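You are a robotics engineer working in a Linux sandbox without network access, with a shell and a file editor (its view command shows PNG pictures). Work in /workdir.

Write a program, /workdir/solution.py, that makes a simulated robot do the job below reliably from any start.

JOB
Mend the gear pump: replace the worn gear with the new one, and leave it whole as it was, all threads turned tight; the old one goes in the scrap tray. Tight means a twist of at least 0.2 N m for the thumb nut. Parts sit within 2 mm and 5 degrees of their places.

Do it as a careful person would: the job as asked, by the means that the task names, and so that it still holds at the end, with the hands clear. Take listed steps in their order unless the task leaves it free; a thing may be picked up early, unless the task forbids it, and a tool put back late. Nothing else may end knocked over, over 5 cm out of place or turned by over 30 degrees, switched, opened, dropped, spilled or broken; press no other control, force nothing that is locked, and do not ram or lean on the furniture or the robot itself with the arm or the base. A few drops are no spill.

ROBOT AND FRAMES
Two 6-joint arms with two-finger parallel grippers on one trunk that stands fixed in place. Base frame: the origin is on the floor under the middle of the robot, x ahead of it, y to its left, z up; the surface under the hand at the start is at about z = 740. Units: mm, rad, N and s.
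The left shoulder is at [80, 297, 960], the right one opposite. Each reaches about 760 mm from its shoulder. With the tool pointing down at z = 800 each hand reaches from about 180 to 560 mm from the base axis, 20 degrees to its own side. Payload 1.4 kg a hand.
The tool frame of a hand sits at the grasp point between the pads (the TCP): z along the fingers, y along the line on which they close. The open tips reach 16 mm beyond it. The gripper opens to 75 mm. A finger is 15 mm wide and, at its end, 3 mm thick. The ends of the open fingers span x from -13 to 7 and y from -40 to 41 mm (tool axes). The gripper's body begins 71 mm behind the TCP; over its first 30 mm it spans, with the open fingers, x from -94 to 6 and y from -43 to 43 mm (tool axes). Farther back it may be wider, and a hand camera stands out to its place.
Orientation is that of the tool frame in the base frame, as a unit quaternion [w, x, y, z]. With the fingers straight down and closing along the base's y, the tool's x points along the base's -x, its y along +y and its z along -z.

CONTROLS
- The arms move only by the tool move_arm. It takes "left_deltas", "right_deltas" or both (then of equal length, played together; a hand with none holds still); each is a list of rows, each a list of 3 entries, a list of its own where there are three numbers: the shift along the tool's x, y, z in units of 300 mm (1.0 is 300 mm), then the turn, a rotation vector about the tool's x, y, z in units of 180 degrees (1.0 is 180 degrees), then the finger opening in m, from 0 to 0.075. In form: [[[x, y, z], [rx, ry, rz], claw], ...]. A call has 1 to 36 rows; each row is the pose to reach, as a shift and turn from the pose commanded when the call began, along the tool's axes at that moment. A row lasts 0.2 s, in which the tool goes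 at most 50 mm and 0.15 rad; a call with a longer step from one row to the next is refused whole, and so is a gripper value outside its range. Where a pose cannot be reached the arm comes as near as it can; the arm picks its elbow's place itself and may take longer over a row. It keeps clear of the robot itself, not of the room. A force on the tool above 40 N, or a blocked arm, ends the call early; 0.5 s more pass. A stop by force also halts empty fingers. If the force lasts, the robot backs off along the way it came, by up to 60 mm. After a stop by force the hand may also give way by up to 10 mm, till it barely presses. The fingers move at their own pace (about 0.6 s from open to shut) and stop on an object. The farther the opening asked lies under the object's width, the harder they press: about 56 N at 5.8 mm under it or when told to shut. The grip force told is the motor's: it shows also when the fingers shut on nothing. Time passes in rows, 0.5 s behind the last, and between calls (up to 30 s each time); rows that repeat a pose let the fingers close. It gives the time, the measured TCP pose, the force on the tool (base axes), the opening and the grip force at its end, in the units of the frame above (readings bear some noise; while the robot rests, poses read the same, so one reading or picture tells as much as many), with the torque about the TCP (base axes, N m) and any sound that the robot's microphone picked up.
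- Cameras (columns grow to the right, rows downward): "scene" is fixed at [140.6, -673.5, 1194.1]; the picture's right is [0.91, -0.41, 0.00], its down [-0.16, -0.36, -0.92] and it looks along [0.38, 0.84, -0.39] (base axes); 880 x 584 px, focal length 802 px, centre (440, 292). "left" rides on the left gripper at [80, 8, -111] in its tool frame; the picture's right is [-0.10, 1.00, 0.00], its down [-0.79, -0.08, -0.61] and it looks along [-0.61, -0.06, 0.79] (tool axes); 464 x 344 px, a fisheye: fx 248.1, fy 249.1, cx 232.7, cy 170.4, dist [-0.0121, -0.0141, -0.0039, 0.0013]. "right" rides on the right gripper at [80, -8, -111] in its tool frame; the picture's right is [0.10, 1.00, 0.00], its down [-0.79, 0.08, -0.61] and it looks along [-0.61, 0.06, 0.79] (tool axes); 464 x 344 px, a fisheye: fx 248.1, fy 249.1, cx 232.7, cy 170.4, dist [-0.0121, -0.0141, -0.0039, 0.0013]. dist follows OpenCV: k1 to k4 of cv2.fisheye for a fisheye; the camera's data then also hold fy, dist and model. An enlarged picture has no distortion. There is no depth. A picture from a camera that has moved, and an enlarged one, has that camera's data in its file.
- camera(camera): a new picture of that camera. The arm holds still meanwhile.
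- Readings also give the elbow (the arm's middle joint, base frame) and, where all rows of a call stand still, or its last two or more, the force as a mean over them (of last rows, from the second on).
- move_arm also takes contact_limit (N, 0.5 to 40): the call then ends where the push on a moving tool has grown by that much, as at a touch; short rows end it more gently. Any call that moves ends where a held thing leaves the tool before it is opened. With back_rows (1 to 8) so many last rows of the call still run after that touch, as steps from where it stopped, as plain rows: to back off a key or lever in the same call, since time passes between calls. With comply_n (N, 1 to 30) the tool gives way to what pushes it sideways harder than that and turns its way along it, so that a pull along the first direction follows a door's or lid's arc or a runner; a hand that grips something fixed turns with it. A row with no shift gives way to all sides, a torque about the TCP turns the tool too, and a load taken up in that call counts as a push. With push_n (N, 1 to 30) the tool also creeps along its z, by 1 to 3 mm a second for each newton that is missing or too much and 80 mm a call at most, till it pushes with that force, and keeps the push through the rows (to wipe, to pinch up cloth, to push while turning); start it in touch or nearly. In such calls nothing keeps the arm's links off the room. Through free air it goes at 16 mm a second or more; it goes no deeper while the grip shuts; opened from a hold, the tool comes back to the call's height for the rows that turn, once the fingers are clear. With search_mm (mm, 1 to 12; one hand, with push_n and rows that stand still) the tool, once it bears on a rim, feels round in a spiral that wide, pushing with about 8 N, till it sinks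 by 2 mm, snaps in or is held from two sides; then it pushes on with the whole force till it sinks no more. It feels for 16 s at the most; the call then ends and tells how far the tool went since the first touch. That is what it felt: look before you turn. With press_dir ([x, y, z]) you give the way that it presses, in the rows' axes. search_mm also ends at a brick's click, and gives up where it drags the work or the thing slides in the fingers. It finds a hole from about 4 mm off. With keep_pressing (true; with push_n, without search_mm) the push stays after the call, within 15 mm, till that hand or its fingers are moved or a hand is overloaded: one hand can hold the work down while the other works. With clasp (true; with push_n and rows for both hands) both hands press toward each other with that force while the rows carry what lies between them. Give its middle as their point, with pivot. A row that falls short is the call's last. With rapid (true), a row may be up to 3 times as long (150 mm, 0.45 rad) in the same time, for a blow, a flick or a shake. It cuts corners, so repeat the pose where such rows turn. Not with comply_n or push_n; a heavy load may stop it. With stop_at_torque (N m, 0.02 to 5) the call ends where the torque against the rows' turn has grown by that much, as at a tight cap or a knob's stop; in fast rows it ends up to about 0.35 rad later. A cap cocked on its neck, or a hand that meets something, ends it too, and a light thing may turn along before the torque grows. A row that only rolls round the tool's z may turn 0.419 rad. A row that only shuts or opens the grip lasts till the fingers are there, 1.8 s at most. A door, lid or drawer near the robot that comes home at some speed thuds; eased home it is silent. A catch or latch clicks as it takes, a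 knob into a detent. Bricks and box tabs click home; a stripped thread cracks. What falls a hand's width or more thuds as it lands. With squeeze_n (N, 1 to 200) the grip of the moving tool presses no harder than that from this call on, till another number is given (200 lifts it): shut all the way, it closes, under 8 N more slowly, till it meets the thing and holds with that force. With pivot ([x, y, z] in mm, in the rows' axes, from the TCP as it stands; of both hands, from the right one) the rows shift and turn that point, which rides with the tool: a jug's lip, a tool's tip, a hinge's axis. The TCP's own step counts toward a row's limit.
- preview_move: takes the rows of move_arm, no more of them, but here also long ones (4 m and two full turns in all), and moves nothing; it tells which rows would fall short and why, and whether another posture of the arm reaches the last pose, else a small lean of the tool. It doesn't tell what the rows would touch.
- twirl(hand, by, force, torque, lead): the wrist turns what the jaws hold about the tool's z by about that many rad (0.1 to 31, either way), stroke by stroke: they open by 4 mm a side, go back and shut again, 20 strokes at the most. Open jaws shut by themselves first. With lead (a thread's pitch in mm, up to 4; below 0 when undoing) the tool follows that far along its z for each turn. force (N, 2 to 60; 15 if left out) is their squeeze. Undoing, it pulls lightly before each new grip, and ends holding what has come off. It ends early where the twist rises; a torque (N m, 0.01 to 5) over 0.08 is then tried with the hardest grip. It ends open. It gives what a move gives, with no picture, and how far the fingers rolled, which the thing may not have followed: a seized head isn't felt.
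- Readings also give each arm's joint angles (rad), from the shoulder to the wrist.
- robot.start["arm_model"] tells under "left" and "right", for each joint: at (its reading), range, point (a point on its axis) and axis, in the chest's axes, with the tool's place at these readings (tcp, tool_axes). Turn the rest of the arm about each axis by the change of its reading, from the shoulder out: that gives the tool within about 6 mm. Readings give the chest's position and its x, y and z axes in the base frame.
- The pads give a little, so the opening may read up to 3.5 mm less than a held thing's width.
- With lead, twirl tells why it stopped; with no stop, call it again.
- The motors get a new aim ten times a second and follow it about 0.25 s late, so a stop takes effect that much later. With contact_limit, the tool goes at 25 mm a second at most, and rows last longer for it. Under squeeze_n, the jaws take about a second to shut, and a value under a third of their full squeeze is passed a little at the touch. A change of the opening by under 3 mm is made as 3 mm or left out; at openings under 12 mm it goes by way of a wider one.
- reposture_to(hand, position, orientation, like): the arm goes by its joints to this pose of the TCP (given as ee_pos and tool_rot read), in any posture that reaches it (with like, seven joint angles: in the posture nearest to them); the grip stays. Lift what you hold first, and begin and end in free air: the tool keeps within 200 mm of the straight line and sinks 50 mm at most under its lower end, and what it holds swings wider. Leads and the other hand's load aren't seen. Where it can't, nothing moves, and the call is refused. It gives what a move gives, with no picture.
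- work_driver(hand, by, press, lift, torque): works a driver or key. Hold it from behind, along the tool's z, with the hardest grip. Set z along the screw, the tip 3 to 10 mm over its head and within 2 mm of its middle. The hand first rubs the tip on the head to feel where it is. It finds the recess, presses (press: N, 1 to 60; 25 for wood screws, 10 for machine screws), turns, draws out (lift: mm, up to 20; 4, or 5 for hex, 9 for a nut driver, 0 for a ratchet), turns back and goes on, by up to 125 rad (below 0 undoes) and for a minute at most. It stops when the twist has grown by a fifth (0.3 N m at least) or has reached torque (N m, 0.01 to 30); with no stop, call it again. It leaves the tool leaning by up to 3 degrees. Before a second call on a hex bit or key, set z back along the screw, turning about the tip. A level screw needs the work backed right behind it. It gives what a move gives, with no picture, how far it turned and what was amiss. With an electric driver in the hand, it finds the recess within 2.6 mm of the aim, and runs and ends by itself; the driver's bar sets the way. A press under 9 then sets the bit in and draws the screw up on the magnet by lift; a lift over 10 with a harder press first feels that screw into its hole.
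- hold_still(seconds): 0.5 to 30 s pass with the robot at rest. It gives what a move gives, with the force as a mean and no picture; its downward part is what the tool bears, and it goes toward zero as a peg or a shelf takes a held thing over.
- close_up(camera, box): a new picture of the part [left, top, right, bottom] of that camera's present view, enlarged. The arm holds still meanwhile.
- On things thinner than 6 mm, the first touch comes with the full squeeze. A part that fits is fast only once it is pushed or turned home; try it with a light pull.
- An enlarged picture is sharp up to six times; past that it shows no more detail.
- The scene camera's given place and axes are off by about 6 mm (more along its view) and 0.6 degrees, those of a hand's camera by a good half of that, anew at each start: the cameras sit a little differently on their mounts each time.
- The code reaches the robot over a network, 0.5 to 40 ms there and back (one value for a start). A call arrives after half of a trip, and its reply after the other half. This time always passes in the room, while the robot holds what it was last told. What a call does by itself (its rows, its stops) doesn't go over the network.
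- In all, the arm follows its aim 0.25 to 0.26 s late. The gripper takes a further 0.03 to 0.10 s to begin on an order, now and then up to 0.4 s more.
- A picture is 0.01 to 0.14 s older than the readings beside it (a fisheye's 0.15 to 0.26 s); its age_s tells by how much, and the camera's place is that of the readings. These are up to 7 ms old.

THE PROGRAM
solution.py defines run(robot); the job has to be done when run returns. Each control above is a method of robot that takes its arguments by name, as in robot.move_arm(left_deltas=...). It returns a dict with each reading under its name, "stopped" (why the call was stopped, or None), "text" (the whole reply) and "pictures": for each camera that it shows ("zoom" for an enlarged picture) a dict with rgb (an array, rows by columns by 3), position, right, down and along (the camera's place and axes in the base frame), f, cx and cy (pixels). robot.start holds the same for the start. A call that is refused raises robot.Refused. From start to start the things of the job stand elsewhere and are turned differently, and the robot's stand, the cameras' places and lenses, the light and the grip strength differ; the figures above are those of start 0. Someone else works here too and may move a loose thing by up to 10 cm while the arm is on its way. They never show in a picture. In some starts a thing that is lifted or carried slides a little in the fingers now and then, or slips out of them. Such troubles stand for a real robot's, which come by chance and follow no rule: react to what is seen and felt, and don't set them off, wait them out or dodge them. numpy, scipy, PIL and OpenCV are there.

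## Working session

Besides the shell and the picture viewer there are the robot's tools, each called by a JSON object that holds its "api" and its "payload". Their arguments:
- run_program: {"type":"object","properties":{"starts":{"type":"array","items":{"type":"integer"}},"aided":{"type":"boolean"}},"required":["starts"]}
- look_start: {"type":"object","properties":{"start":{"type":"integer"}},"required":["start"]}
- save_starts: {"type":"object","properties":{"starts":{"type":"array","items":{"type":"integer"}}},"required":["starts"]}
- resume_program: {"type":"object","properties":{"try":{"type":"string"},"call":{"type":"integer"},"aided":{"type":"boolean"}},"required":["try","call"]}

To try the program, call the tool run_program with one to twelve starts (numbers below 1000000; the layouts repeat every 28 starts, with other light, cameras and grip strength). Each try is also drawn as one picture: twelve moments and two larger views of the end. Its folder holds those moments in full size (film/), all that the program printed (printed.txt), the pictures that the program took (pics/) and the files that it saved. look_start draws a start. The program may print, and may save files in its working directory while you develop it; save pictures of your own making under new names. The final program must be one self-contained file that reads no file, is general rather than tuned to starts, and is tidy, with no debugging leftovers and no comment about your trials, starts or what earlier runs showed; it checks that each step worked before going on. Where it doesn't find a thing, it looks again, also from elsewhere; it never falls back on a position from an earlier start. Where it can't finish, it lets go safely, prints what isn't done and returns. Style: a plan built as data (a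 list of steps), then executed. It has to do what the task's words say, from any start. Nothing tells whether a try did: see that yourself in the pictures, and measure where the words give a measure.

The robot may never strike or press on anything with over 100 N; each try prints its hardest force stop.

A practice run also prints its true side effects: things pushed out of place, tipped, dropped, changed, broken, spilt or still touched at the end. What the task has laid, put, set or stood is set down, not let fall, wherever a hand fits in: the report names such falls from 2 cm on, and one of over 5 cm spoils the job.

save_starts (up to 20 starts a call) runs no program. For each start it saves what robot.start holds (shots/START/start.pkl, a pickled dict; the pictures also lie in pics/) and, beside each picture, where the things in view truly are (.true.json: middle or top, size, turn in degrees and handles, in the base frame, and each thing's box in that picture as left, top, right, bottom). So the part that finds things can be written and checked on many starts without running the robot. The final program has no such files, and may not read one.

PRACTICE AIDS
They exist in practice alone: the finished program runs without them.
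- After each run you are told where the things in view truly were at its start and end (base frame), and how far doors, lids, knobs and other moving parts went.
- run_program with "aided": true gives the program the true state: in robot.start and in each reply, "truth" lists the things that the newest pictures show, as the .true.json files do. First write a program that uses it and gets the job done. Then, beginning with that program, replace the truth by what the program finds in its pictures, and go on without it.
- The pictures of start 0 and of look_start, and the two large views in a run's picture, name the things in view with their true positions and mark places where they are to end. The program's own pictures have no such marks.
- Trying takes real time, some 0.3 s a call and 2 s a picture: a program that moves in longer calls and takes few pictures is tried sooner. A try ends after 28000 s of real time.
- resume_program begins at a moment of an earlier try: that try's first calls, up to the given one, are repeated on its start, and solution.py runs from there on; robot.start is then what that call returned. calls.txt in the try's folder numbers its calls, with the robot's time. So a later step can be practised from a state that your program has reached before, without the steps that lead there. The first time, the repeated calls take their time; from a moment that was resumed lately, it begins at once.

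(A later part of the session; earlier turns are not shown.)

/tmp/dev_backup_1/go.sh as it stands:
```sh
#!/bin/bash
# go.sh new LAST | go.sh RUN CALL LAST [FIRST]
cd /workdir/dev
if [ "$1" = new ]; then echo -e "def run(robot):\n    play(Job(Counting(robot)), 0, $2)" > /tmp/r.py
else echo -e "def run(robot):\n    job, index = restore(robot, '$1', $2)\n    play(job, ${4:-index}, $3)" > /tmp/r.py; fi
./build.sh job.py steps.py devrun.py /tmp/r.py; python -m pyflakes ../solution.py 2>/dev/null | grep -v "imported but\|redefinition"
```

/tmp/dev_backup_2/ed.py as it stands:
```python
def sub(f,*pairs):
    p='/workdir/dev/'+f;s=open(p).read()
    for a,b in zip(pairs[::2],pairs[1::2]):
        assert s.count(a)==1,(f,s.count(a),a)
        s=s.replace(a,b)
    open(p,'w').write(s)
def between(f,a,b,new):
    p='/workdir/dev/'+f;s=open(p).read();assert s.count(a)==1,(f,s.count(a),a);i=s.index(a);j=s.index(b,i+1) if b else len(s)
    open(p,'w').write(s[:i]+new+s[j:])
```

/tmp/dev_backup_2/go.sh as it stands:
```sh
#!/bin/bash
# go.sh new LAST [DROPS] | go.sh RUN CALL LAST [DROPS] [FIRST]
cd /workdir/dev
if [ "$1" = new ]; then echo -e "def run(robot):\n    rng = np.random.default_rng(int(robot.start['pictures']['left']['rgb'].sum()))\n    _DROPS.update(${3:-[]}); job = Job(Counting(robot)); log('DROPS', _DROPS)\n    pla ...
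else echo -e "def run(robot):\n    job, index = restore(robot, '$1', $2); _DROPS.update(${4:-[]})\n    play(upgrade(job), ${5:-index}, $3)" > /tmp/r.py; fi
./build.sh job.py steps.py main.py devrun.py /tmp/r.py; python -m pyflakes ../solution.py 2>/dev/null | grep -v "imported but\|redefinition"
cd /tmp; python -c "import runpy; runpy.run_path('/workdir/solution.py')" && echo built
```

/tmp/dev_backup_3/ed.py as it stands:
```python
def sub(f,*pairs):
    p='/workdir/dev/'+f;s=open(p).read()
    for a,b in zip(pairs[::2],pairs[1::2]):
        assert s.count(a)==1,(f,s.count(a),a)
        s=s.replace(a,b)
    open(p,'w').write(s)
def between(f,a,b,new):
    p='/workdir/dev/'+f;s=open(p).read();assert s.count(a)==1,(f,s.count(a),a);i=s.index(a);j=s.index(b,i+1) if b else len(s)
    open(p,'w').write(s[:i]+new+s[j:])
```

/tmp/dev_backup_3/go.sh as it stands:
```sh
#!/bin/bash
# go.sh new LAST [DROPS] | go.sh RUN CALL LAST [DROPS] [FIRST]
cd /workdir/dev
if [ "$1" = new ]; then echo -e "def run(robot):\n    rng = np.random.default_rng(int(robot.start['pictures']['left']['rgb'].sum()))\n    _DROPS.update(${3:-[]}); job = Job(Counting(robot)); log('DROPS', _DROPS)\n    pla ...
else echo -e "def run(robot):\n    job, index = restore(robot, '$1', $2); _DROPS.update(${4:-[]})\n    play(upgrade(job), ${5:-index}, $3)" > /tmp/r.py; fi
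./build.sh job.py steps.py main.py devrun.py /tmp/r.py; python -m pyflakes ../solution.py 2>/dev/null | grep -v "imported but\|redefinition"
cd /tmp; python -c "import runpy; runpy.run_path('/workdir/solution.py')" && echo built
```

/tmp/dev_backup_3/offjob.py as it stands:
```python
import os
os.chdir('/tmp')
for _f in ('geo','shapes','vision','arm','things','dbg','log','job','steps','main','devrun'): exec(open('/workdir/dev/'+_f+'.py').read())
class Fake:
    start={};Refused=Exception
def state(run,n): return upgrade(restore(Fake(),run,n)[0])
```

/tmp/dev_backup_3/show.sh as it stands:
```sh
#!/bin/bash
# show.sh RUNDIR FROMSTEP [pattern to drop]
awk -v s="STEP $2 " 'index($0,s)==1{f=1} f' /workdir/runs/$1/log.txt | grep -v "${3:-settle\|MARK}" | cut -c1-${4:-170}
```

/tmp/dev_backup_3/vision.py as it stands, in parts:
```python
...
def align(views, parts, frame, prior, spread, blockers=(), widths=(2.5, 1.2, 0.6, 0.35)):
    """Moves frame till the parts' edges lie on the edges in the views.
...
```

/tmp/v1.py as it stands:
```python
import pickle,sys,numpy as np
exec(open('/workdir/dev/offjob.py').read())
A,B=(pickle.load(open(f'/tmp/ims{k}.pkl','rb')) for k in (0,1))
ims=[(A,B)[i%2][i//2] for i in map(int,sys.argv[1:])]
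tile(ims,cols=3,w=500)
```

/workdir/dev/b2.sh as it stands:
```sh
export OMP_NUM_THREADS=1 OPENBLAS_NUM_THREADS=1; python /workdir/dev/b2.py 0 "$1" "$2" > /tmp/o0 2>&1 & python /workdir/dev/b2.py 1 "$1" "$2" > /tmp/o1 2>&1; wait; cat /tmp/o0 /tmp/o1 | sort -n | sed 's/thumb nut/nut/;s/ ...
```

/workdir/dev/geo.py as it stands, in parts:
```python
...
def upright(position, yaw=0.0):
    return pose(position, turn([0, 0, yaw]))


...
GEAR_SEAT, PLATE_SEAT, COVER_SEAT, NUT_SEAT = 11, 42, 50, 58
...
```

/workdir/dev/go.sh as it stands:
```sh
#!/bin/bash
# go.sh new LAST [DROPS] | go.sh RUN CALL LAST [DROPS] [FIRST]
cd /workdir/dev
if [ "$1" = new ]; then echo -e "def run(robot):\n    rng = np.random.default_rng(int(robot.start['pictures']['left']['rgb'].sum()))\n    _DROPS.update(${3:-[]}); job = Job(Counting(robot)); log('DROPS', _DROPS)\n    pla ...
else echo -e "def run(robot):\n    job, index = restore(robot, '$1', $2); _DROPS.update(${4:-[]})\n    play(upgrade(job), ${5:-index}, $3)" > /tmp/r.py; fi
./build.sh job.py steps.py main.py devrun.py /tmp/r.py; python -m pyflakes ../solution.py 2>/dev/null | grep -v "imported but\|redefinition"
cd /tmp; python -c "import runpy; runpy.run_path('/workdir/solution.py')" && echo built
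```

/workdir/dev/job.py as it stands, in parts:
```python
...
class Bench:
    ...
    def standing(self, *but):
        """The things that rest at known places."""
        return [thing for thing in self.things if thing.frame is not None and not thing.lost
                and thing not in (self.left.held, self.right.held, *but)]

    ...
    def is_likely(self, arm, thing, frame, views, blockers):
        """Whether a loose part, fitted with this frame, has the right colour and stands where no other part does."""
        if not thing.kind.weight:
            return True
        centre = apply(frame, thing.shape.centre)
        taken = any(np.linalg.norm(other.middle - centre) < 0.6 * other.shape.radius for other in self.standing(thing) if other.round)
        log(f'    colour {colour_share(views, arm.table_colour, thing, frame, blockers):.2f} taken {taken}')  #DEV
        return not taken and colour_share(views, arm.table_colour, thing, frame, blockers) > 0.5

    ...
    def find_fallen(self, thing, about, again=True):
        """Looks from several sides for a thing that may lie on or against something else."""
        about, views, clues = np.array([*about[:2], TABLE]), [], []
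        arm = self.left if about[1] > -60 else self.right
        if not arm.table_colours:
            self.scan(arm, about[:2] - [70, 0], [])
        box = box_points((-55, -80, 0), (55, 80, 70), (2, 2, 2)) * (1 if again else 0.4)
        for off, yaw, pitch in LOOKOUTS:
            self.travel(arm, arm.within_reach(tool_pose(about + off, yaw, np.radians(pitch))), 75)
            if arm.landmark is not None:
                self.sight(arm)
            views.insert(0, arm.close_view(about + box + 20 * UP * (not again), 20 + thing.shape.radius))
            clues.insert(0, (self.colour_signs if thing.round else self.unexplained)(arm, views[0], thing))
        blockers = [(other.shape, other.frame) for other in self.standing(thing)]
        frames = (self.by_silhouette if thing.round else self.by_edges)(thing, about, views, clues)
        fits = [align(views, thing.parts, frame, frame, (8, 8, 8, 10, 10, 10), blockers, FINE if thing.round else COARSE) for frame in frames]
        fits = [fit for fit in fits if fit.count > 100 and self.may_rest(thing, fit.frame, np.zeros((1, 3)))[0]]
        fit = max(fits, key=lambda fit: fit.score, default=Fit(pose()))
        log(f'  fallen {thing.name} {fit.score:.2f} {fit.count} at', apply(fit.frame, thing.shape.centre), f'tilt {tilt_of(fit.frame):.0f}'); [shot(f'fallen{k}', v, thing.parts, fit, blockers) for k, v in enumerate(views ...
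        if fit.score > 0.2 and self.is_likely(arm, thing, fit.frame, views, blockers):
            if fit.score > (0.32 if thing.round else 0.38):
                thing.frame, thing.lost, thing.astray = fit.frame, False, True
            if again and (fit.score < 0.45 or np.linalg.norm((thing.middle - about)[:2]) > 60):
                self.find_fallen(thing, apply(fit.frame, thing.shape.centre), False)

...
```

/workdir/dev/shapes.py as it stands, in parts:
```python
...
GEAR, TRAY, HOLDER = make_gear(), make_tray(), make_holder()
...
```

```bash
cd /workdir/dev; python - <<'E'
from ed import *
sub('job.py','''        fits = [align(views, thing.parts, frame, frame, (8, 8, 8''','''        if thing.shape is GEAR and np.linalg.norm((about - self.pump.frame[:3, 3])[:2]) < 60:
            frames += [self.pump.frame @ upright([*bore, GEAR_SEAT + rise], yaw)
                       for bore in BORES for rise in (0, 10) for yaw in np.radians([0, 10, 20])]
        fits = [align(views, thing.parts, frame, frame, (8, 8, 8''')
E
time bash b2.sh "worn gear,new gear" 041,032,030 | sed 's/\[[^]]*\]//g' | cut -c1-120 | grep -v "0.00 0 at.*0.00 0 at"
```

```text
0 041_118 540 FOUND worn gear 0.56 870 at  tilt 1 colour 0.97 5s | 0.32 991 at  tilt 10
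1 041_118 557 FOUND worn gear 0.51 848 at  tilt 0 colour 0.94 5s | 0.48 947 at  tilt 1
4 041_125 918 FOUND new gear 0.40 917 at  tilt 90 colour 0.84 4s | 0.34 1019 at  tilt 92
5 041_125 935 FOUND new gear 0.51 1190 at  tilt 91 colour 0.88 4s | 0.53 1193 at  tilt 91
7 041_127 697 FOUND new gear 0.36 1006 at  tilt 11 colour 0.73 5s | 0.23 1028 at  tilt 71
8 041_127 714 FOUND new gear 0.51 1054 at  tilt 8 colour 0.67 5s | 0.20 1022 at  tilt 73
9 032_109 478 FOUND worn gear 0.42 1037 at  tilt 90 colour 0.97 4s | 0.27 651 at  tilt 122
10 032_110 472 FOUND worn gear 0.32 1143 at  tilt 73 colour 0.95 5s | 0.32 1147 at  tilt 73
11 032_110 637 FOUND worn gear 0.35 1110 at  tilt 72 colour 0.96 5s | 0.36 1151 at  tilt 72
12 032_112 428 FOUND worn gear 0.44 1120 at  tilt 45 colour 0.94 5s | 0.44 1138 at  tilt 45
13 032_112 466 FOUND worn gear 0.41 1017 at  tilt 50 colour 0.96 5s | 0.42 1026 at  tilt 50
14 032_112 723 lost new gear 0.00 0 at  tilt 0 0s | 0.22 1049 at  tilt 50
15 032_112 789 lost new gear 0.18 1037 at  tilt 2 1s | 0.39 1012 at  tilt 56
16 032_113 493 FOUND worn gear 0.40 1152 at  tilt 36 colour 0.98 5s | 0.24 616 at  tilt 124
17 032_114 505 FOUND new gear 0.33 1015 at  tilt 57 colour 0.85 5s | 0.25 962 at  tilt 93
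18 032_114 658 FOUND new gear 0.35 1077 at  tilt 58 colour 0.87 5s | 0.24 839 at  tilt 86
19 032_116 718 FOUND worn gear 0.36 1154 at  tilt 32 colour 0.98 5s | 0.32 931 at  tilt 124
20 032_116 807 lost worn gear 0.00 0 at  tilt 0 1s | 0.17 983 at  tilt 112
21 032_116 869 lost worn gear 0.00 0 at  tilt 0 1s | 0.18 1004 at  tilt 70
22 030_100 547 lost worn gear 0.16 996 at  tilt 3 1s | 0.31 944 at  tilt 100
23 030_100 585 lost worn gear 0.14 994 at  tilt 1 1s | 0.31 970 at  tilt 101
24 030_102 726 FOUND worn gear 0.42 1103 at  tilt 41 colour 0.99 5s | 0.27 672 at  tilt 124
25 030_102 795 lost worn gear 0.00 0 at  tilt 0 0s | 0.38 1238 at  tilt 43
26 030_102 856 lost worn gear 0.00 0 at  tilt 0 0s | 0.47 1171 at  tilt 49
27 030_103 634 lost worn gear 0.28 1048 at  tilt 91 colour 0.89 5s | 0.27 1125 at  tilt 93
28 030_103 768 lost worn gear 0.00 0 at  tilt 0 0s | 0.47 89 at  tilt 125
29 030_107 542 lost worn gear 0.16 1059 at  tilt 2 1s | 0.32 985 at  tilt 96
30 030_107 578 lost worn gear 0.17 1013 at  tilt 4 1s | 0.29 1093 at  tilt 94
real	0m48.228s
user	1m32.984s
sys	0m0.299s
```

```bash
cd /workdir/dev; sed -i 's/0.32 if thing.round else 0.38/0.3 if thing.round else 0.38/' job.py; python /tmp/v1.py 22 25 27 15 29 20
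```

```text
(no output)
```

View /tmp/m.png

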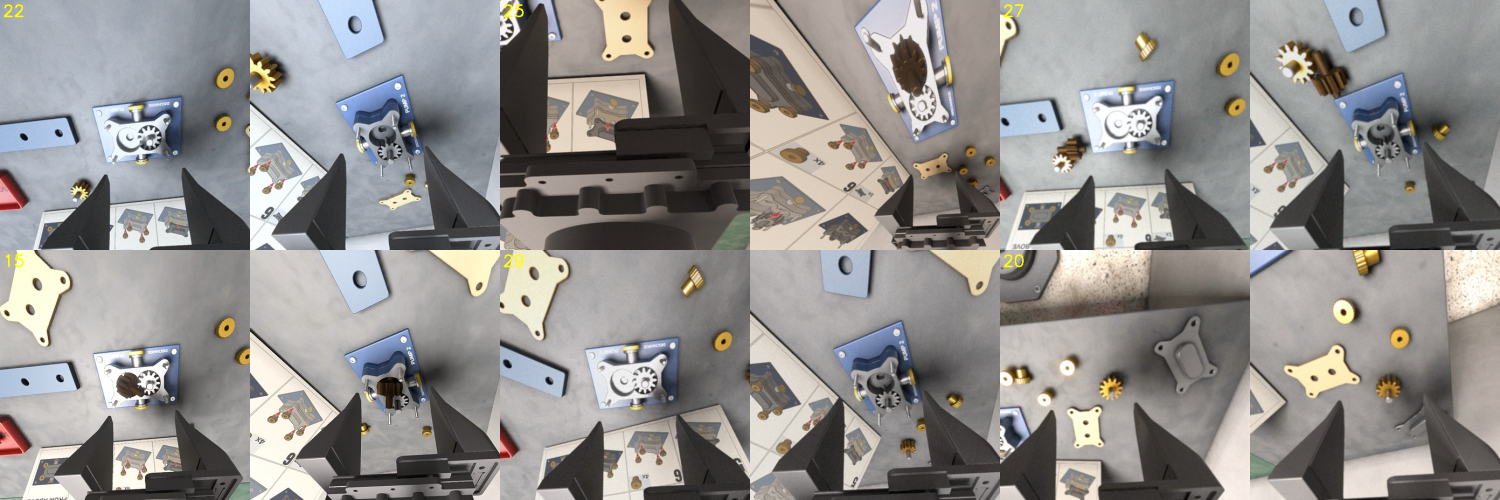

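```bash
cd /workdir/dev; ./go.sh new 25 "{s: int(rng.integers(1, 30 if s >= 12 else 9)) for s in (3,4,5,6,7,8,9,11,12,13,14,15,16,17,18,19) if rng.random() < (0.12 if s in (4,5,6,7,16,17,18,19) else 0.3)}"; cp -r /workdir/dev /tmp/dev_backup_4
```

```text
built
```

{"api": "run_program", "payload": {"starts": [128,129,130,131,132,133,134,135,136,137]}}

```text
start 128: the program ran to its end; ended at 3105 s after 1850 calls; force stops 0; side effects: gp nut2 on the floor; picture: runs/042_start128/film.png
truly, at the start (base frame, mm): new gear middle [549.0, 27.0, 768.0], turned -121.0 degrees; beige wear plate middle [438.0, 180.0, 786.0], turned -90.0 degrees; pump cover middle [438.0, 180.0, 801.0], turned -90.0 degrees; thumb nut middle [411.0, 226.0, 810.0], turned -90.0 degrees; thumb nut middle [465.0, 226.0, 810.0], turned -90.0 degrees; thumb nut middle [411.0, 134.0, 810.0], turned -90.0 degrees; thumb nut middle [465.0, 134.0, 810.0], turned -90.0 degrees; scrap top [538.0, -200.0, 744.0], turned -90.0 degrees; gear holder middle [418.0, -40.0, 749.0], turned -90.0 degrees; scrap tray middle [538.0, -200.0, 754.0], turned -90.0 degrees
truly, at the end (base frame, mm): steel gear middle [438.0, 198.0, 778.0], turned -91.0 degrees; new gear middle [438.0, 162.0, 778.0], turned -103.0 degrees; beige wear plate middle [438.0, 180.0, 786.0], turned -90.0 degrees; pump cover middle [331.0, 447.0, 751.0], turned 66.0 degrees; thumb nut middle [452.0, 321.0, 752.0], turned -110.0 degrees; thumb nut middle [421.0, 380.0, 752.0], turned -144.0 degrees; thumb nut middle [188.0, 453.0, 11.0], turned -130.0 degrees; thumb nut middle [377.0, 331.0, 752.0], turned -90.0 degrees; worn gear middle [540.0, -201.0, 772.0], turned -121.0 degrees; scrap top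 [538.0, -200.0, 744.0], turned -90.0 degrees; gear holder middle [418.0, -40.0, 749.0], turned -90.0 degrees; green lead middle [358.0, -538.0, 743.0]; leaflet middle [709.0, 99.0, 873.0], turned -88.0 degrees; green plug middle [477.0, -512.0, 747.0], turned -90.0 degrees; green plug middle [477.0, -564.0, 747.0], turned -90.0 degrees; yellow plug middle [474.0, -616.0, 747.0], turned -90.0 degrees
While trying to take off thumb nut 1: the thumb nut slipped out of the fingers.
While trying to take off the cover: the cover slipped out of the fingers.
While trying to take out the worn gear: the worn gear slipped out of the fingers.
While trying to put the wear plate back: the wear plate does not lie as it should.
While trying to put the wear plate back: the wear plate was not found.
While trying to put the wear plate back: the wear plate was not found.
While trying to put the wear plate back: the wear plate was not found.
While trying to put the wear plate back: the wear plate was not found.
While trying to put the wear plate back: the wear plate was not found.
FAILED at 14

start 129: the program ran to its end; ended at 2858 s after 1642 calls; force stops 0; side effects: none; picture: runs/042_start129/film.png
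truly, at the start (base frame, mm): new gear middle [571.0, 81.0, 768.0], turned 83.0 degrees; beige wear plate middle [488.0, 230.0, 786.0], turned -90.0 degrees; pump cover middle [488.0, 230.0, 801.0], turned -90.0 degrees; thumb nut middle [461.0, 276.0, 810.0], turned -90.0 degrees; thumb nut middle [515.0, 276.0, 810.0], turned -90.0 degrees; thumb nut middle [461.0, 184.0, 810.0], turned -90.0 degrees; thumb nut middle [515.0, 184.0, 810.0], turned -90.0 degrees; scrap top [588.0, -150.0, 744.0], turned -90.0 degrees; gear holder middle [468.0, 10.0, 749.0], turned -90.0 degrees; scrap tray middle [588.0, -150.0, 754.0], turned -90.0 degrees; leaflet middle [736.0, 166.0, 873.0], turned -93.0 degrees
truly, at the end (base frame, mm): steel gear middle [488.0, 248.0, 778.0], turned -91.0 degrees; new gear middle [488.0, 212.0, 778.0], turned 107.0 degrees; beige wear plate middle [488.0, 229.0, 786.0], turned -90.0 degrees; pump cover middle [357.0, 80.0, 751.0], turned -30.0 degrees; thumb nut middle [380.0, 433.0, 752.0], turned -147.0 degrees; thumb nut middle [415.0, 494.0, 752.0], turned -128.0 degrees; thumb nut middle [421.0, 382.0, 752.0], turned -131.0 degrees; thumb nut middle [454.0, 434.0, 752.0], turned -128.0 degrees; worn gear middle [586.0, -152.0, 772.0], turned -121.0 degrees; scrap top [588.0, -150.0, 744.0], turned -90.0 degrees; gear holder middle [468.0, 10.0, 749.0], turned -90.0 degrees; green lead middle [409.0, -488.0, 743.0]; leaflet middle [736.0, 166.0, 873.0], turned -93.0 degrees; green plug middle [527.0, -462.0, 747.0], turned -90.0 degrees; green plug middle [527.0, -514.0, 747.0], turned -90.0 degrees; yellow plug middle [524.0, -566.0, 747.0], turned -90.0 degrees
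While trying to put the wear plate back: the wear plate does not lie as it should.
While trying to put the wear plate back: the wear plate was not found.
While trying to put the wear plate back: the wear plate was not found.
While trying to put the wear plate back: the wear plate was not found.
While trying to put the wear plate back: the wear plate was not found.
While trying to put the wear plate back: the wear plate was not found.
FAILED at 14

start 130: the program ran to its end; ended at 3305 s after 1996 calls; force stops 0; side effects: none; picture: runs/042_start130/film.png
truly, at the start (base frame, mm): new gear middle [612.0, -96.0, 759.0], turned -142.0 degrees; beige wear plate middle [538.0, 130.0, 786.0], turned -90.0 degrees; pump cover middle [538.0, 130.0, 801.0], turned -90.0 degrees; thumb nut middle [511.0, 176.0, 810.0], turned -90.0 degrees; thumb nut middle [565.0, 176.0, 810.0], turned -90.0 degrees; thumb nut middle [511.0, 84.0, 810.0], turned -90.0 degrees; thumb nut middle [565.0, 84.0, 810.0], turned -90.0 degrees; scrap top [638.0, -250.0, 744.0], turned -90.0 degrees; gear holder middle [528.0, -96.0, 749.0], turned -79.0 degrees
truly, at the end (base frame, mm): steel gear middle [538.0, 148.0, 778.0], turned -90.0 degrees; new gear middle [538.0, 112.0, 778.0], turned 135.0 degrees; beige wear plate middle [538.0, 130.0, 786.0], turned -90.0 degrees; pump cover middle [405.0, -6.0, 751.0], turned -45.0 degrees; thumb nut middle [422.0, 178.0, 752.0], turned -177.0 degrees; thumb nut middle [423.0, 325.0, 752.0], turned -76.0 degrees; thumb nut middle [425.0, 235.0, 751.0], turned 118.0 degrees; thumb nut middle [481.0, 288.0, 752.0], turned -93.0 degrees; worn gear middle [637.0, -250.0, 772.0], turned -138.0 degrees; scrap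 top [638.0, -250.0, 744.0], turned -90.0 degrees; gear holder middle [528.0, -96.0, 749.0], turned -79.0 degrees; leaflet middle [761.0, 111.0, 873.0], turned -91.0 degrees; green lead middle [459.0, -588.0, 743.0]; green plug middle [577.0, -562.0, 747.0], turned -90.0 degrees
While trying to take off thumb nut 1: the thumb nut slipped out of the fingers.
While trying to put the worn gear in the scrap tray: the worn gear slipped out of the fingers.
While trying to fit the new gear: the new gear slipped out of the fingers.
While trying to put the wear plate back: the wear plate does not lie as it should.
While trying to put the wear plate back: the wear plate was not found.
While trying to put the wear plate back: the wear plate was not found.
While trying to put the wear plate back: the wear plate was not found.
While trying to put the wear plate back: the wear plate was not found.
While trying to put the wear plate back: the wear plate was not found.
FAILED at 14

start 131: the program ran to its end; ended at 3178 s after 1913 calls; force stops 0; side effects: none; picture: runs/042_start131/film.png
truly, at the start (base frame, mm): new gear middle [501.0, 140.0, 768.0], turned -162.0 degrees; beige wear plate middle [438.0, 280.0, 786.0], turned -90.0 degrees; pump cover middle [438.0, 280.0, 801.0], turned -90.0 degrees; thumb nut middle [411.0, 326.0, 810.0], turned -90.0 degrees; thumb nut middle [465.0, 326.0, 810.0], turned -90.0 degrees; thumb nut middle [411.0, 234.0, 810.0], turned -90.0 degrees; thumb nut middle [465.0, 234.0, 810.0], turned -90.0 degrees; scrap top [538.0, -100.0, 744.0], turned -90.0 degrees; gear holder middle [418.0, 60.0, 749.0], turned -90.0 degrees; scrap tray middle [538.0, -100.0, 754.0], turned -90.0 degrees; leaflet middle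 [678.0, 212.0, 873.0], turned -91.0 degrees
truly, at the end (base frame, mm): steel gear middle [438.0, 298.0, 778.0], turned -90.0 degrees; new gear middle [438.0, 262.0, 778.0], turned 166.0 degrees; beige wear plate middle [438.0, 280.0, 786.0], turned -90.0 degrees; pump cover middle [307.0, 73.0, 751.0], turned -45.0 degrees; thumb nut middle [362.0, 534.0, 752.0], turned -131.0 degrees; thumb nut middle [445.0, 429.0, 752.0], turned -145.0 degrees; thumb nut middle [390.0, 468.0, 751.0], turned -65.0 degrees; thumb nut middle [351.0, 420.0, 752.0], turned -127.0 degrees; worn gear middle [539.0, -102.0, 772.0], turned -132.0 degrees; scrap top [538.0, -100.0, 744.0], turned -90.0 degrees; leaflet middle [678.0, 212.0, 873.0], turned -91.0 degrees; green lead middle [359.0, -438.0, 743.0]; gear holder middle [418.0, 56.0, 749.0], turned -90.0 degrees; green plug middle [477.0, -412.0, 747.0], turned -90.0 degrees; green plug middle [477.0, -464.0, 747.0], turned -90.0 degrees; yellow plug middle [474.0, -516.0, 747.0], turned -90.0 degrees
While trying to take off thumb nut 1: the thumb nut slipped out of the fingers.
While trying to take off the wear plate: the wear plate slipped out of the fingers.
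While trying to take out the worn gear: the worn gear slipped out of the fingers.
While trying to fit the new gear: the new gear was not seen where it had been.
While trying to fit the new gear: the new gear slipped out of the fingers.
While trying to put the wear plate back: the wear plate does not lie as it should.
While trying to put the wear plate back: the wear plate was not found.
While trying to put the wear plate back: the wear plate was not found.
While trying to put the wear plate back: the wear plate was not found.
While trying to put the wear plate back: the wear plate was not found.
While trying to put the wear plate back: the wear plate was not found.
FAILED at 14

start 132: the program ran to its end; ended at 2530 s after 1456 calls; force stops 0; side effects: none; picture: runs/042_start132/film.png
truly, at the start (base frame, mm): new gear middle [386.0, 133.0, 768.0], turned -87.0 degrees; beige wear plate middle [488.0, 230.0, 786.0], turned -90.0 degrees; pump cover middle [488.0, 230.0, 801.0], turned -90.0 degrees; thumb nut middle [461.0, 276.0, 810.0], turned -90.0 degrees; thumb nut middle [515.0, 276.0, 810.0], turned -90.0 degrees; thumb nut middle [461.0, 184.0, 810.0], turned -90.0 degrees; thumb nut middle [515.0, 184.0, 810.0], turned -90.0 degrees; scrap top [588.0, -150.0, 744.0], turned -90.0 degrees; gear holder middle [468.0, 10.0, 749.0], turned -90.0 degrees; leaflet middle [713.0, 161.0, 873.0], turned -90.0 degrees; scrap tray middle [588.0, -150.0, 754.0], turned -90.0 degrees
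truly, at the end (base frame, mm): steel gear middle [488.0, 248.0, 778.0], turned -90.0 degrees; new gear middle [488.0, 212.0, 778.0], turned -75.0 degrees; beige wear plate middle [488.0, 230.0, 786.0], turned 90.0 degrees; pump cover middle [361.0, 20.0, 751.0], turned 136.0 degrees; thumb nut middle [448.0, 445.0, 752.0], turned -144.0 degrees; thumb nut middle [421.0, 377.0, 752.0], turned -145.0 degrees; thumb nut middle [377.0, 424.0, 752.0], turned -130.0 degrees; thumb nut middle [418.0, 504.0, 752.0], turned -112.0 degrees; worn gear middle [587.0, -152.0, 772.0], turned -133.0 degrees; scrap top [588.0, -150.0, 744.0], turned -90.0 degrees; gear holder middle [468.0, 10.0, 749.0], turned -90.0 degrees; leaflet middle [713.0, 161.0, 873.0], turned -90.0 degrees; green lead middle [409.0, -488.0, 743.0]; green plug middle [527.0, -462.0, 747.0], turned -90.0 degrees; green plug middle [527.0, -514.0, 747.0], turned -90.0 degrees; yellow plug middle [524.0, -566.0, 747.0], turned -90.0 degrees
While trying to take off the cover: the cover slipped out of the fingers.
While trying to take off the wear plate: the wear plate slipped out of the fingers.
While trying to put the wear plate back: the wear plate does not lie as it should.
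While trying to put the wear plate back: the wear plate was not found.
While trying to put the wear plate back: the fingers missed the wear plate.
While trying to put the wear plate back: the wear plate was not seen where it had been.
While trying to put the wear plate back: the wear plate was not found.
While trying to put the wear plate back: the wear plate was not found.
FAILED at 14

start 133: the program ran to its end; ended at 1239 s after 581 calls; force stops 0; side effects: none; picture: runs/042_start133/film.png
truly, at the start (base frame, mm): new gear middle [521.0, -256.0, 768.0], turned 71.0 degrees; beige wear plate middle [488.0, 130.0, 786.0], turned -90.0 degrees; pump cover middle [488.0, 130.0, 801.0], turned -90.0 degrees; thumb nut middle [461.0, 176.0, 810.0], turned -90.0 degrees; thumb nut middle [515.0, 176.0, 810.0], turned -90.0 degrees; thumb nut middle [461.0, 84.0, 810.0], turned -90.0 degrees; thumb nut middle [515.0, 84.0, 810.0], turned -90.0 degrees; scrap top [581.0, -98.0, 744.0], turned 109.0 degrees; gear holder middle [468.0, -90.0, 749.0], turned -90.0 degrees; scrap tray middle [581.0, -98.0, 754.0], turned 109.0 degrees
truly, at the end (base frame, mm): steel gear middle [488.0, 148.0, 778.0], turned -90.0 degrees; new gear middle [368.0, -127.0, 768.0], turned 86.0 degrees; beige wear plate middle [533.0, 213.0, 750.0], turned -23.0 degrees; pump cover middle [468.0, 444.0, 751.0], turned 7.0 degrees; thumb nut middle [376.0, 323.0, 752.0], turned -146.0 degrees; thumb nut middle [422.0, 376.0, 752.0], turned -144.0 degrees; thumb nut middle [421.0, 277.0, 752.0], turned -146.0 degrees; thumb nut middle [465.0, 326.0, 752.0], turned -65.0 degrees; worn gear middle [488.0, 112.0, 778.0], turned -75.0 degrees; scrap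 top [581.0, -98.0, 744.0], turned 109.0 degrees; green lead middle [408.0, -588.0, 743.0]; gear holder middle [468.0, -90.0, 749.0], turned -90.0 degrees; green plug middle [527.0, -562.0, 747.0], turned -90.0 degrees; leaflet middle [766.0, 39.0, 873.0], turned -90.0 degrees; scrap tray middle [581.0, -98.0, 754.0], turned 109.0 degrees; green plug middle [527.0, -614.0, 747.0], turned -90.0 degrees
While trying to take off the cover: the cover slipped out of the fingers.
While trying to take off the wear plate: the wear plate slipped out of the fingers.
While trying to take off the wear plate: the wear plate lies where it can't be gripped.
While trying to take off the wear plate: the wear plate lies where it can't be gripped.
While trying to take off the wear plate: the wear plate lies where it can't be gripped.
While trying to take off the wear plate: the wear plate lies where it can't be gripped.
While trying to take off the wear plate: the wear plate lies where it can't be gripped.
FAILED at 9

start 134: the program ran to its end; ended at 1428 s after 811 calls; force stops 0; side effects: none; picture: runs/042_start134/film.png
truly, at the start (base frame, mm): new gear middle [434.0, -24.0, 759.0], turned 75.0 degrees; beige wear plate middle [538.0, 130.0, 786.0], turned -90.0 degrees; pump cover middle [538.0, 130.0, 801.0], turned -90.0 degrees; thumb nut middle [511.0, 176.0, 810.0], turned -90.0 degrees; thumb nut middle [565.0, 176.0, 810.0], turned -90.0 degrees; thumb nut middle [511.0, 84.0, 810.0], turned -90.0 degrees; thumb nut middle [565.0, 84.0, 810.0], turned -90.0 degrees; scrap top [638.0, -250.0, 744.0], turned -90.0 degrees; gear holder middle [489.0, -84.0, 749.0], turned -128.0 degrees
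truly, at the end (base frame, mm): steel gear middle [538.0, 148.0, 778.0], turned -90.0 degrees; new gear middle [428.0, 292.0, 768.0], turned 47.0 degrees; beige wear plate middle [559.0, 488.0, 744.0], turned 0.0 degrees; pump cover middle [591.0, 373.0, 751.0], turned 17.0 degrees; thumb nut middle [464.0, 437.0, 752.0], turned -145.0 degrees; thumb nut middle [420.0, 204.0, 752.0], turned -91.0 degrees; thumb nut middle [481.0, 366.0, 752.0], turned -112.0 degrees; thumb nut middle [508.0, 297.0, 752.0], turned -90.0 degrees; worn gear middle [397.0, 113.0, 768.0], turned -90.0 degrees; scrap top [638.0, -250.0, 744.0], turned -90.0 degrees; scrap tray middle [638.0, -250.0, 754.0], turned -90.0 degrees; gear holder middle [489.0, -84.0, 749.0], turned -128.0 degrees; green plug middle [577.0, -562.0, 747.0], turned -90.0 degrees; green lead middle [458.0, -588.0, 743.0]; green plug middle [577.0, -614.0, 747.0], turned -90.0 degrees; leaflet middle [726.0, 83.0, 873.0], turned -98.0 degrees
While trying to take off the cover: the cover slipped out of the fingers.
While trying to put the worn gear in the scrap tray: the worn gear was not seen where it had been.
While trying to put the worn gear in the scrap tray: the scrap tray was not seen well.
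While trying to put the worn gear in the scrap tray: the worn gear was not seen where it had been.
While trying to put the worn gear in the scrap tray: the scrap tray was not seen well.
While trying to put the worn gear in the scrap tray: the worn gear was not seen where it had been.
While trying to put the worn gear in the scrap tray: the scrap tray was not seen well.
FAILED at 12

start 135: the program ran to its end; ended at 3246 s after 1956 calls; force stops 0; side effects: none; picture: runs/042_start135/film.png
truly, at the start (base frame, mm): new gear middle [464.0, -16.0, 765.0], turned 11.0 degrees; beige wear plate middle [438.0, 180.0, 786.0], turned -90.0 degrees; pump cover middle [438.0, 180.0, 801.0], turned -90.0 degrees; thumb nut middle [411.0, 226.0, 810.0], turned -90.0 degrees; thumb nut middle [465.0, 226.0, 810.0], turned -90.0 degrees; thumb nut middle [411.0, 134.0, 810.0], turned -90.0 degrees; thumb nut middle [465.0, 134.0, 810.0], turned -90.0 degrees; scrap top [538.0, -200.0, 744.0], turned -90.0 degrees; gear holder middle [391.0, -36.0, 749.0], turned -119.0 degrees; leaflet middle [638.0, 159.0, 873.0], turned -80.0 degrees; scrap tray middle [538.0, -200.0, 754.0], turned -90.0 degrees
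truly, at the end (base frame, mm): steel gear middle [438.0, 198.0, 778.0], turned -87.0 degrees; new gear middle [438.0, 162.0, 778.0], turned 162.0 degrees; beige wear plate middle [438.0, 180.0, 786.0], turned -90.0 degrees; pump cover middle [491.0, 510.0, 751.0], turned 17.0 degrees; thumb nut middle [545.0, 459.0, 751.0], turned 175.0 degrees; thumb nut middle [391.0, 459.0, 752.0], turned -130.0 degrees; thumb nut middle [370.0, 329.0, 752.0], turned -133.0 degrees; thumb nut middle [361.0, 398.0, 752.0], turned -131.0 degrees; worn gear middle [537.0, -203.0, 772.0], turned -171.0 degrees; scrap top [538.0, -200.0, 744.0], turned -90.0 degrees; leaflet middle [655.0, 159.0, 873.0], turned -83.0 degrees; gear holder middle [391.0, -36.0, 749.0], turned -119.0 degrees; green lead middle [358.0, -538.0, 743.0]; green plug middle [477.0, -512.0, 747.0], turned -90.0 degrees; green plug middle [477.0, -564.0, 747.0], turned -90.0 degrees; yellow plug middle [474.0, -616.0, 747.0], turned -90.0 degrees
While trying to take off the cover: the cover slipped out of the fingers.
While trying to take out the worn gear: the worn gear slipped out of the fingers.
While trying to fit the new gear: the new gear slipped out of the fingers.
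While trying to put the wear plate back: the wear plate does not lie as it should.
While trying to put the wear plate back: the wear plate was not found.
While trying to put the wear plate back: the wear plate was not found.
While trying to put the wear plate back: the wear plate was not found.
While trying to put the wear plate back: the wear plate was not found.
While trying to put the wear plate back: the wear plate was not found.
FAILED at 14

start 136: the program ran to its end; ended at 3178 s after 1916 calls; force stops 0; side effects: none; picture: runs/042_start136/film.png
truly, at the start (base frame, mm): new gear middle [337.0, 111.0, 765.0], turned -163.0 degrees; beige wear plate middle [488.0, 180.0, 786.0], turned -90.0 degrees; pump cover middle [488.0, 180.0, 801.0], turned -90.0 degrees; thumb nut middle [461.0, 226.0, 810.0], turned -90.0 degrees; thumb nut middle [515.0, 226.0, 810.0], turned -90.0 degrees; thumb nut middle [461.0, 134.0, 810.0], turned -90.0 degrees; thumb nut middle [515.0, 134.0, 810.0], turned -90.0 degrees; scrap top [588.0, -200.0, 744.0], turned -90.0 degrees; gear holder middle [350.0, -11.0, 749.0], turned -90.0 degrees; scrap tray middle [588.0, -200.0, 754.0], turned -90.0 degrees; leaflet middle [700.0, 115.0, 873.0], turned -107.0 degrees
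truly, at the end (base frame, mm): steel gear middle [488.0, 198.0, 778.0], turned -91.0 degrees; new gear middle [488.0, 162.0, 778.0], turned -164.0 degrees; beige wear plate middle [488.0, 180.0, 786.0], turned -90.0 degrees; pump cover middle [507.0, 549.0, 751.0], turned 29.0 degrees; thumb nut middle [497.0, 321.0, 752.0], turned -147.0 degrees; thumb nut middle [414.0, 485.0, 752.0], turned -130.0 degrees; thumb nut middle [454.0, 427.0, 752.0], turned -132.0 degrees; thumb nut middle [367.0, 285.0, 752.0], turned -48.0 degrees; worn gear middle [586.0, -199.0, 772.0], turned -117.0 degrees; scrap top [588.0, -200.0, 744.0], turned -90.0 degrees; gear holder middle [350.0, -11.0, 749.0], turned -90.0 degrees; leaflet middle [700.0, 115.0, 873.0], turned -107.0 degrees; green lead middle [408.0, -538.0, 743.0]; green plug middle [527.0, -512.0, 747.0], turned -90.0 degrees; green plug middle [527.0, -564.0, 747.0], turned -90.0 degrees; yellow plug middle [524.0, -616.0, 747.0], turned -90.0 degrees
While trying to take off the wear plate: the wear plate slipped out of the fingers.
While trying to put the worn gear in the scrap tray: the worn gear slipped out of the fingers.
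While trying to fit the new gear: the new gear slipped out of the fingers.
While trying to put the wear plate back: the wear plate does not lie as it should.
While trying to put the wear plate back: the wear plate was not found.
While trying to put the wear plate back: the wear plate was not found.
While trying to put the wear plate back: the wear plate was not found.
While trying to put the wear plate back: the wear plate was not found.
While trying to put the wear plate back: the wear plate was not found.
FAILED at 14

start 137: the program ran to its end; ended at 2644 s after 1456 calls; force stops 0; side effects: gp worn gear on the floor; gp worn gear was dropped, not set down; picture: runs/042_start137/film.png
truly, at the start (base frame, mm): new gear middle [597.0, -161.0, 768.0], turned -21.0 degrees; beige wear plate middle [488.0, 130.0, 786.0], turned -90.0 degrees; pump cover middle [488.0, 130.0, 801.0], turned -90.0 degrees; thumb nut middle [461.0, 176.0, 810.0], turned -90.0 degrees; thumb nut middle [515.0, 176.0, 810.0], turned -90.0 degrees; thumb nut middle [461.0, 84.0, 810.0], turned -90.0 degrees; thumb nut middle [515.0, 84.0, 810.0], turned -90.0 degrees; scrap top [576.0, -47.0, 744.0], turned -88.0 degrees; gear holder middle [468.0, -90.0, 749.0], turned -90.0 degrees; scrap tray middle [576.0, -47.0, 754.0], turned -88.0 degrees
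truly, at the end (base frame, mm): steel gear middle [488.0, 148.0, 778.0], turned -89.0 degrees; new gear middle [488.0, 112.0, 778.0], turned 14.0 degrees; beige wear plate middle [488.0, 130.0, 786.0], turned -90.0 degrees; pump cover middle [366.0, 468.0, 751.0], turned 15.0 degrees; thumb nut middle [448.0, 398.0, 752.0], turned -130.0 degrees; thumb nut middle [466.0, 317.0, 752.0], turned -8.0 degrees; thumb nut middle [418.0, 280.0, 752.0], turned -145.0 degrees; thumb nut middle [401.0, 343.0, 753.0], turned 86.0 degrees; scrap top [576.0, -47.0, 744.0], turned -88.0 degrees; gear holder middle [468.0, -90.0, 749.0], turned -90.0 degrees; scrap tray middle [576.0, -47.0, 754.0], turned -88.0 degrees; green lead middle [408.0, -588.0, 743.0]; leaflet middle [747.0, -15.0, 873.0], turned -89.0 degrees; green plug middle [527.0, -562.0, 747.0], turned -90.0 degrees; green plug middle [527.0, -614.0, 747.0], turned -90.0 degrees
While trying to take off thumb nut 2: the thumb nut slipped out of the fingers.
While trying to take out the worn gear: the worn gear slipped out of the fingers.
While trying to put the wear plate back: the wear plate does not lie as it should.
While trying to put the wear plate back: the wear plate lies where it can't be gripped.
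While trying to put the wear plate back: the wear plate was not seen where it had been.
While trying to put the wear plate back: the wear plate was not found.
While trying to put the wear plate back: the wear plate was not found.
While trying to put the wear plate back: the wear plate was not found.
FAILED at 14
```

```bash
cd /workdir/dev; grep -m3 -B1 "taken True" ../runs/042_start129/log.txt | cut -c1-120; python - <<'E'
from ed import *
sub('job.py','''        taken = any(np.linalg.norm(other.middle - centre) < 0.6 * other.shape.radius for other in self.standing(thing) if other.round)
''','''        taken = thing.round and any(np.linalg.norm(other.middle - centre) < 0.6 * other.shape.radius
                                    for other in self.standing(thing) if other.round)
''')
E
echo == 134; ./show.sh 042_start134 11 'settle\|MARK\|stroke\|colour' 150 | head -34;  echo == 133; ./show.sh 042_start133 9 'settle\|MARK\|stroke\|colour\|sight' 150 | sed -n 5,10p; echo == 128; grep -B1 "look thumb nut True" ../runs/042_start128/log.txt | head -4 | cut -c1-120
```

```text
  seated wear plate 0.73 277 [ 0.1 -0.5 -0.1  0.2  0.1  0.3]
    colour 0.97 taken True
--
  seated wear plate 0.77 242 [ 0.3 -0.9 -0.8 -0.2 -0.4  0.4]
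    colour 0.95 taken True
--
  seated wear plate 0.70 253 [ 1.2  0.8 -1.2  0.8 -0.6  0.9]
    colour 0.93 taken True
== 134
STEP 11 take out the worn gear call 525 t 1034.6
  relay worn gear by left to [396. 116. 740.] 0 cost 0.94 [-15.01  20.  ] (46, 12, 11, False, 0, 0, 20) goal pitch 20.0
  sight 0.64 994 corr [-0.2  0.3  0.3  0.   0.1  0. ]
  sight 0.63 966 corr [-0.4  0.  -0.1 -0.1  0.2 -0.1]
  closed on worn gear w 11.3 F [ 0.9  0.  -0.3] [-0.03  0.04 -0.02]
  lifted [-0.5 -0.1 12.  -0.  -0.1  0. ] [-0.6  0.8 -3.5]
  held worn gear 0.68 206 moved [-0.5  0.2  0.2 -1.  -0.1 -1.1] tilt 0.7 w 11.3
  down [-0.5  0.2 -0.3 -0.   0.1 -0.2] [ 0.7 -1.3  2.9]
  look worn gear True 0.71 265/265 at [393.87 115.74 741.54] tilt 1 yaw -0
STEP 12 put the worn gear in the scrap tray call 559 t 1069.9
  look scrap tray True 0.68 331/331 at [ 660.05 -237.82  760.72] tilt 5 yaw 93
  sight 0.51 331 corr [ 25.8  -7.4 -20.5  -2.5  -7.5   5. ]
  sight 0.46 354 corr [ 8.4  2.3  2.9  5.  -1.2  2.7]
  sight 0.47 331 corr [-1.9 13.9 -6.4 -0.7  0.2 -5.3]
  direct worn gear cost inf [0. 0.]
  relay worn gear by right to [ 424. -252.  740.] 0 cost 1.29 [44.98 25.  ] (46, 12, 11, False, 0, 0, 20) goal pitch 25.0
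  look worn gear False 0.15 280/283 at [399.71 143.2  743.  ] tilt 1 yaw -2
  look worn gear False 0.12 300/299 at [398.16 124.35 748.37] tilt 47 yaw 115
TROUBLE the worn gear was not seen where it had been
  look worn gear True 0.77 287/289 at [391.66 116.1  741.11] tilt 0 yaw 0
   STOP right right hand out of reach, approached as far as the arm can: row 11 (row 11: joint 4 at its end (1 is at the shoulder); short by 10.0 mm a
  look scrap tray False 0.45 332/332 at [ 770.6  -213.71  737.31] tilt 6 yaw 96
   STOP right right hand out of reach, approached as far as the arm can: row 5 (row 5: joint 4 at its end (1 is at the shoulder); short by 15.0 mm and
  look scrap tray False 0.42 331/331 at [ 770.2  -193.1   738.94] tilt 5 yaw 93
   STOP right right hand out of reach, approached as far as the arm can: row 7 (row 7: joint 4 at its end (1 is at the shoulder); short by 18.0 mm and
  look scrap tray False 0.33 268/357 at [ 728.83 -238.66  741.28] tilt 3 yaw 94
   STOP right right hand out of reach, approached as far as the arm can: row 2 (row 2: joint 4 at its end (1 is at the shoulder); short by 6.0 mm and 
  look scrap tray False 0.40 332/332 at [ 753.8  -229.1   746.45] tilt 3 yaw 98
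  look scrap tray False 0.26 334/344 at [ 715.04 -153.77  735.13] tilt 6 yaw 91
  look scrap tray False 0.30 333/333 at [ 721.04 -153.93  731.36] tilt 5 yaw 90
  look scrap tray False 0.27 334/335 at [ 718.43 -153.43  733.15] tilt 6 yaw 91
   STOP right right hand out of reach, approached as far as the arm can: row 14 (row 14: joint 4 at its end (1 is at the shoulder); short by 20.0 mm a
   STOP right right hand out of reach, approached as far as the arm can: row 9 (row 9: joint 4 at its end (1 is at the shoulder); short by 17.0 mm and
  look scrap tray False 0.30 331/331 at [ 719.24 -191.52  741.16] tilt 7 yaw 90
== 133
   SLIP wear plate at [533.33 221.54 831.64] since 9.6 from [496.57 132.16 782.  ] call 409
TROUBLE the wear plate slipped out of the fingers
  fallen wear plate 0.59 1305 at [542.34 215.89 749.24] tilt 6
  fallen wear plate 0.69 1380 at [541.69 216.14 749.11] tilt 6
TROUBLE the wear plate lies where it can't be gripped
  fallen wear plate 0.59 1305 at [542.32 216.11 749.14] tilt 6
== 128
    colour 0.70 taken False
  look thumb nut True 0.49 134/148 at [392.49 171.64 752.07] tilt 85 yaw -179
```

```bash
cd /workdir/dev; ls; wc -l *.py; cat go.sh; cat final.sh
```

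```text
arm.py
b2.py
b2.sh
base.py
bench.py
build.sh
cam.py
dbg.py
devrun.py
drop.sh
drops.py
ed.py
env.py
final.sh
geo.py
go.sh
job.py
log.py
main.py
mont.py
off.py
offjob.py
shapes.py
show.sh
stats.py
steps.py
things.py
vision.py
x.py
   305 arm.py
    21 b2.py
    24 base.py
    30 bench.py
    46 cam.py
    16 dbg.py
    32 devrun.py
    16 drops.py
     9 ed.py
    26 env.py
   175 geo.py
   547 job.py
    34 log.py
    31 main.py
    10 mont.py
     8 off.py
     6 offjob.py
   150 shapes.py
    20 stats.py
   391 steps.py
   258 things.py
   198 vision.py
     2 x.py
  2355 total
#!/bin/bash
# go.sh new LAST [DROPS] | go.sh RUN CALL LAST [DROPS] [FIRST]
cd /workdir/dev
if [ "$1" = new ]; then echo -e "def run(robot):\n    rng = np.random.default_rng(int(robot.start['pictures']['left']['rgb'].sum()))\n    _DROPS.update(${3:-[]}); job = Job(Counting(robot)); log('DROPS', _DROPS)\n    play(job, 0, $2)" > /tmp/r.py
else echo -e "def run(robot):\n    job, index = restore(robot, '$1', $2); _DROPS.update(${4:-[]})\n    play(upgrade(job), ${5:-index}, $3)" > /tmp/r.py; fi
./build.sh job.py steps.py main.py devrun.py /tmp/r.py; python -m pyflakes ../solution.py 2>/dev/null | grep -v "imported but\|redefinition"
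cd /tmp; python -c "import runpy; runpy.run_path('/workdir/solution.py')" && echo built
#!/bin/bash
cd /workdir/dev
cat geo.py shapes.py vision.py arm.py things.py job.py steps.py main.py | grep -v '#DEV' > ../solution.py
python -m pyflakes ../solution.py; grep -n 'log(\|shot(\|mark(\|_R\[' ../solution.py | grep -v 'np.log\|landmark('
cd /tmp; python -c "import runpy; runpy.run_path('/workdir/solution.py')" && wc -l /workdir/solution.py
```

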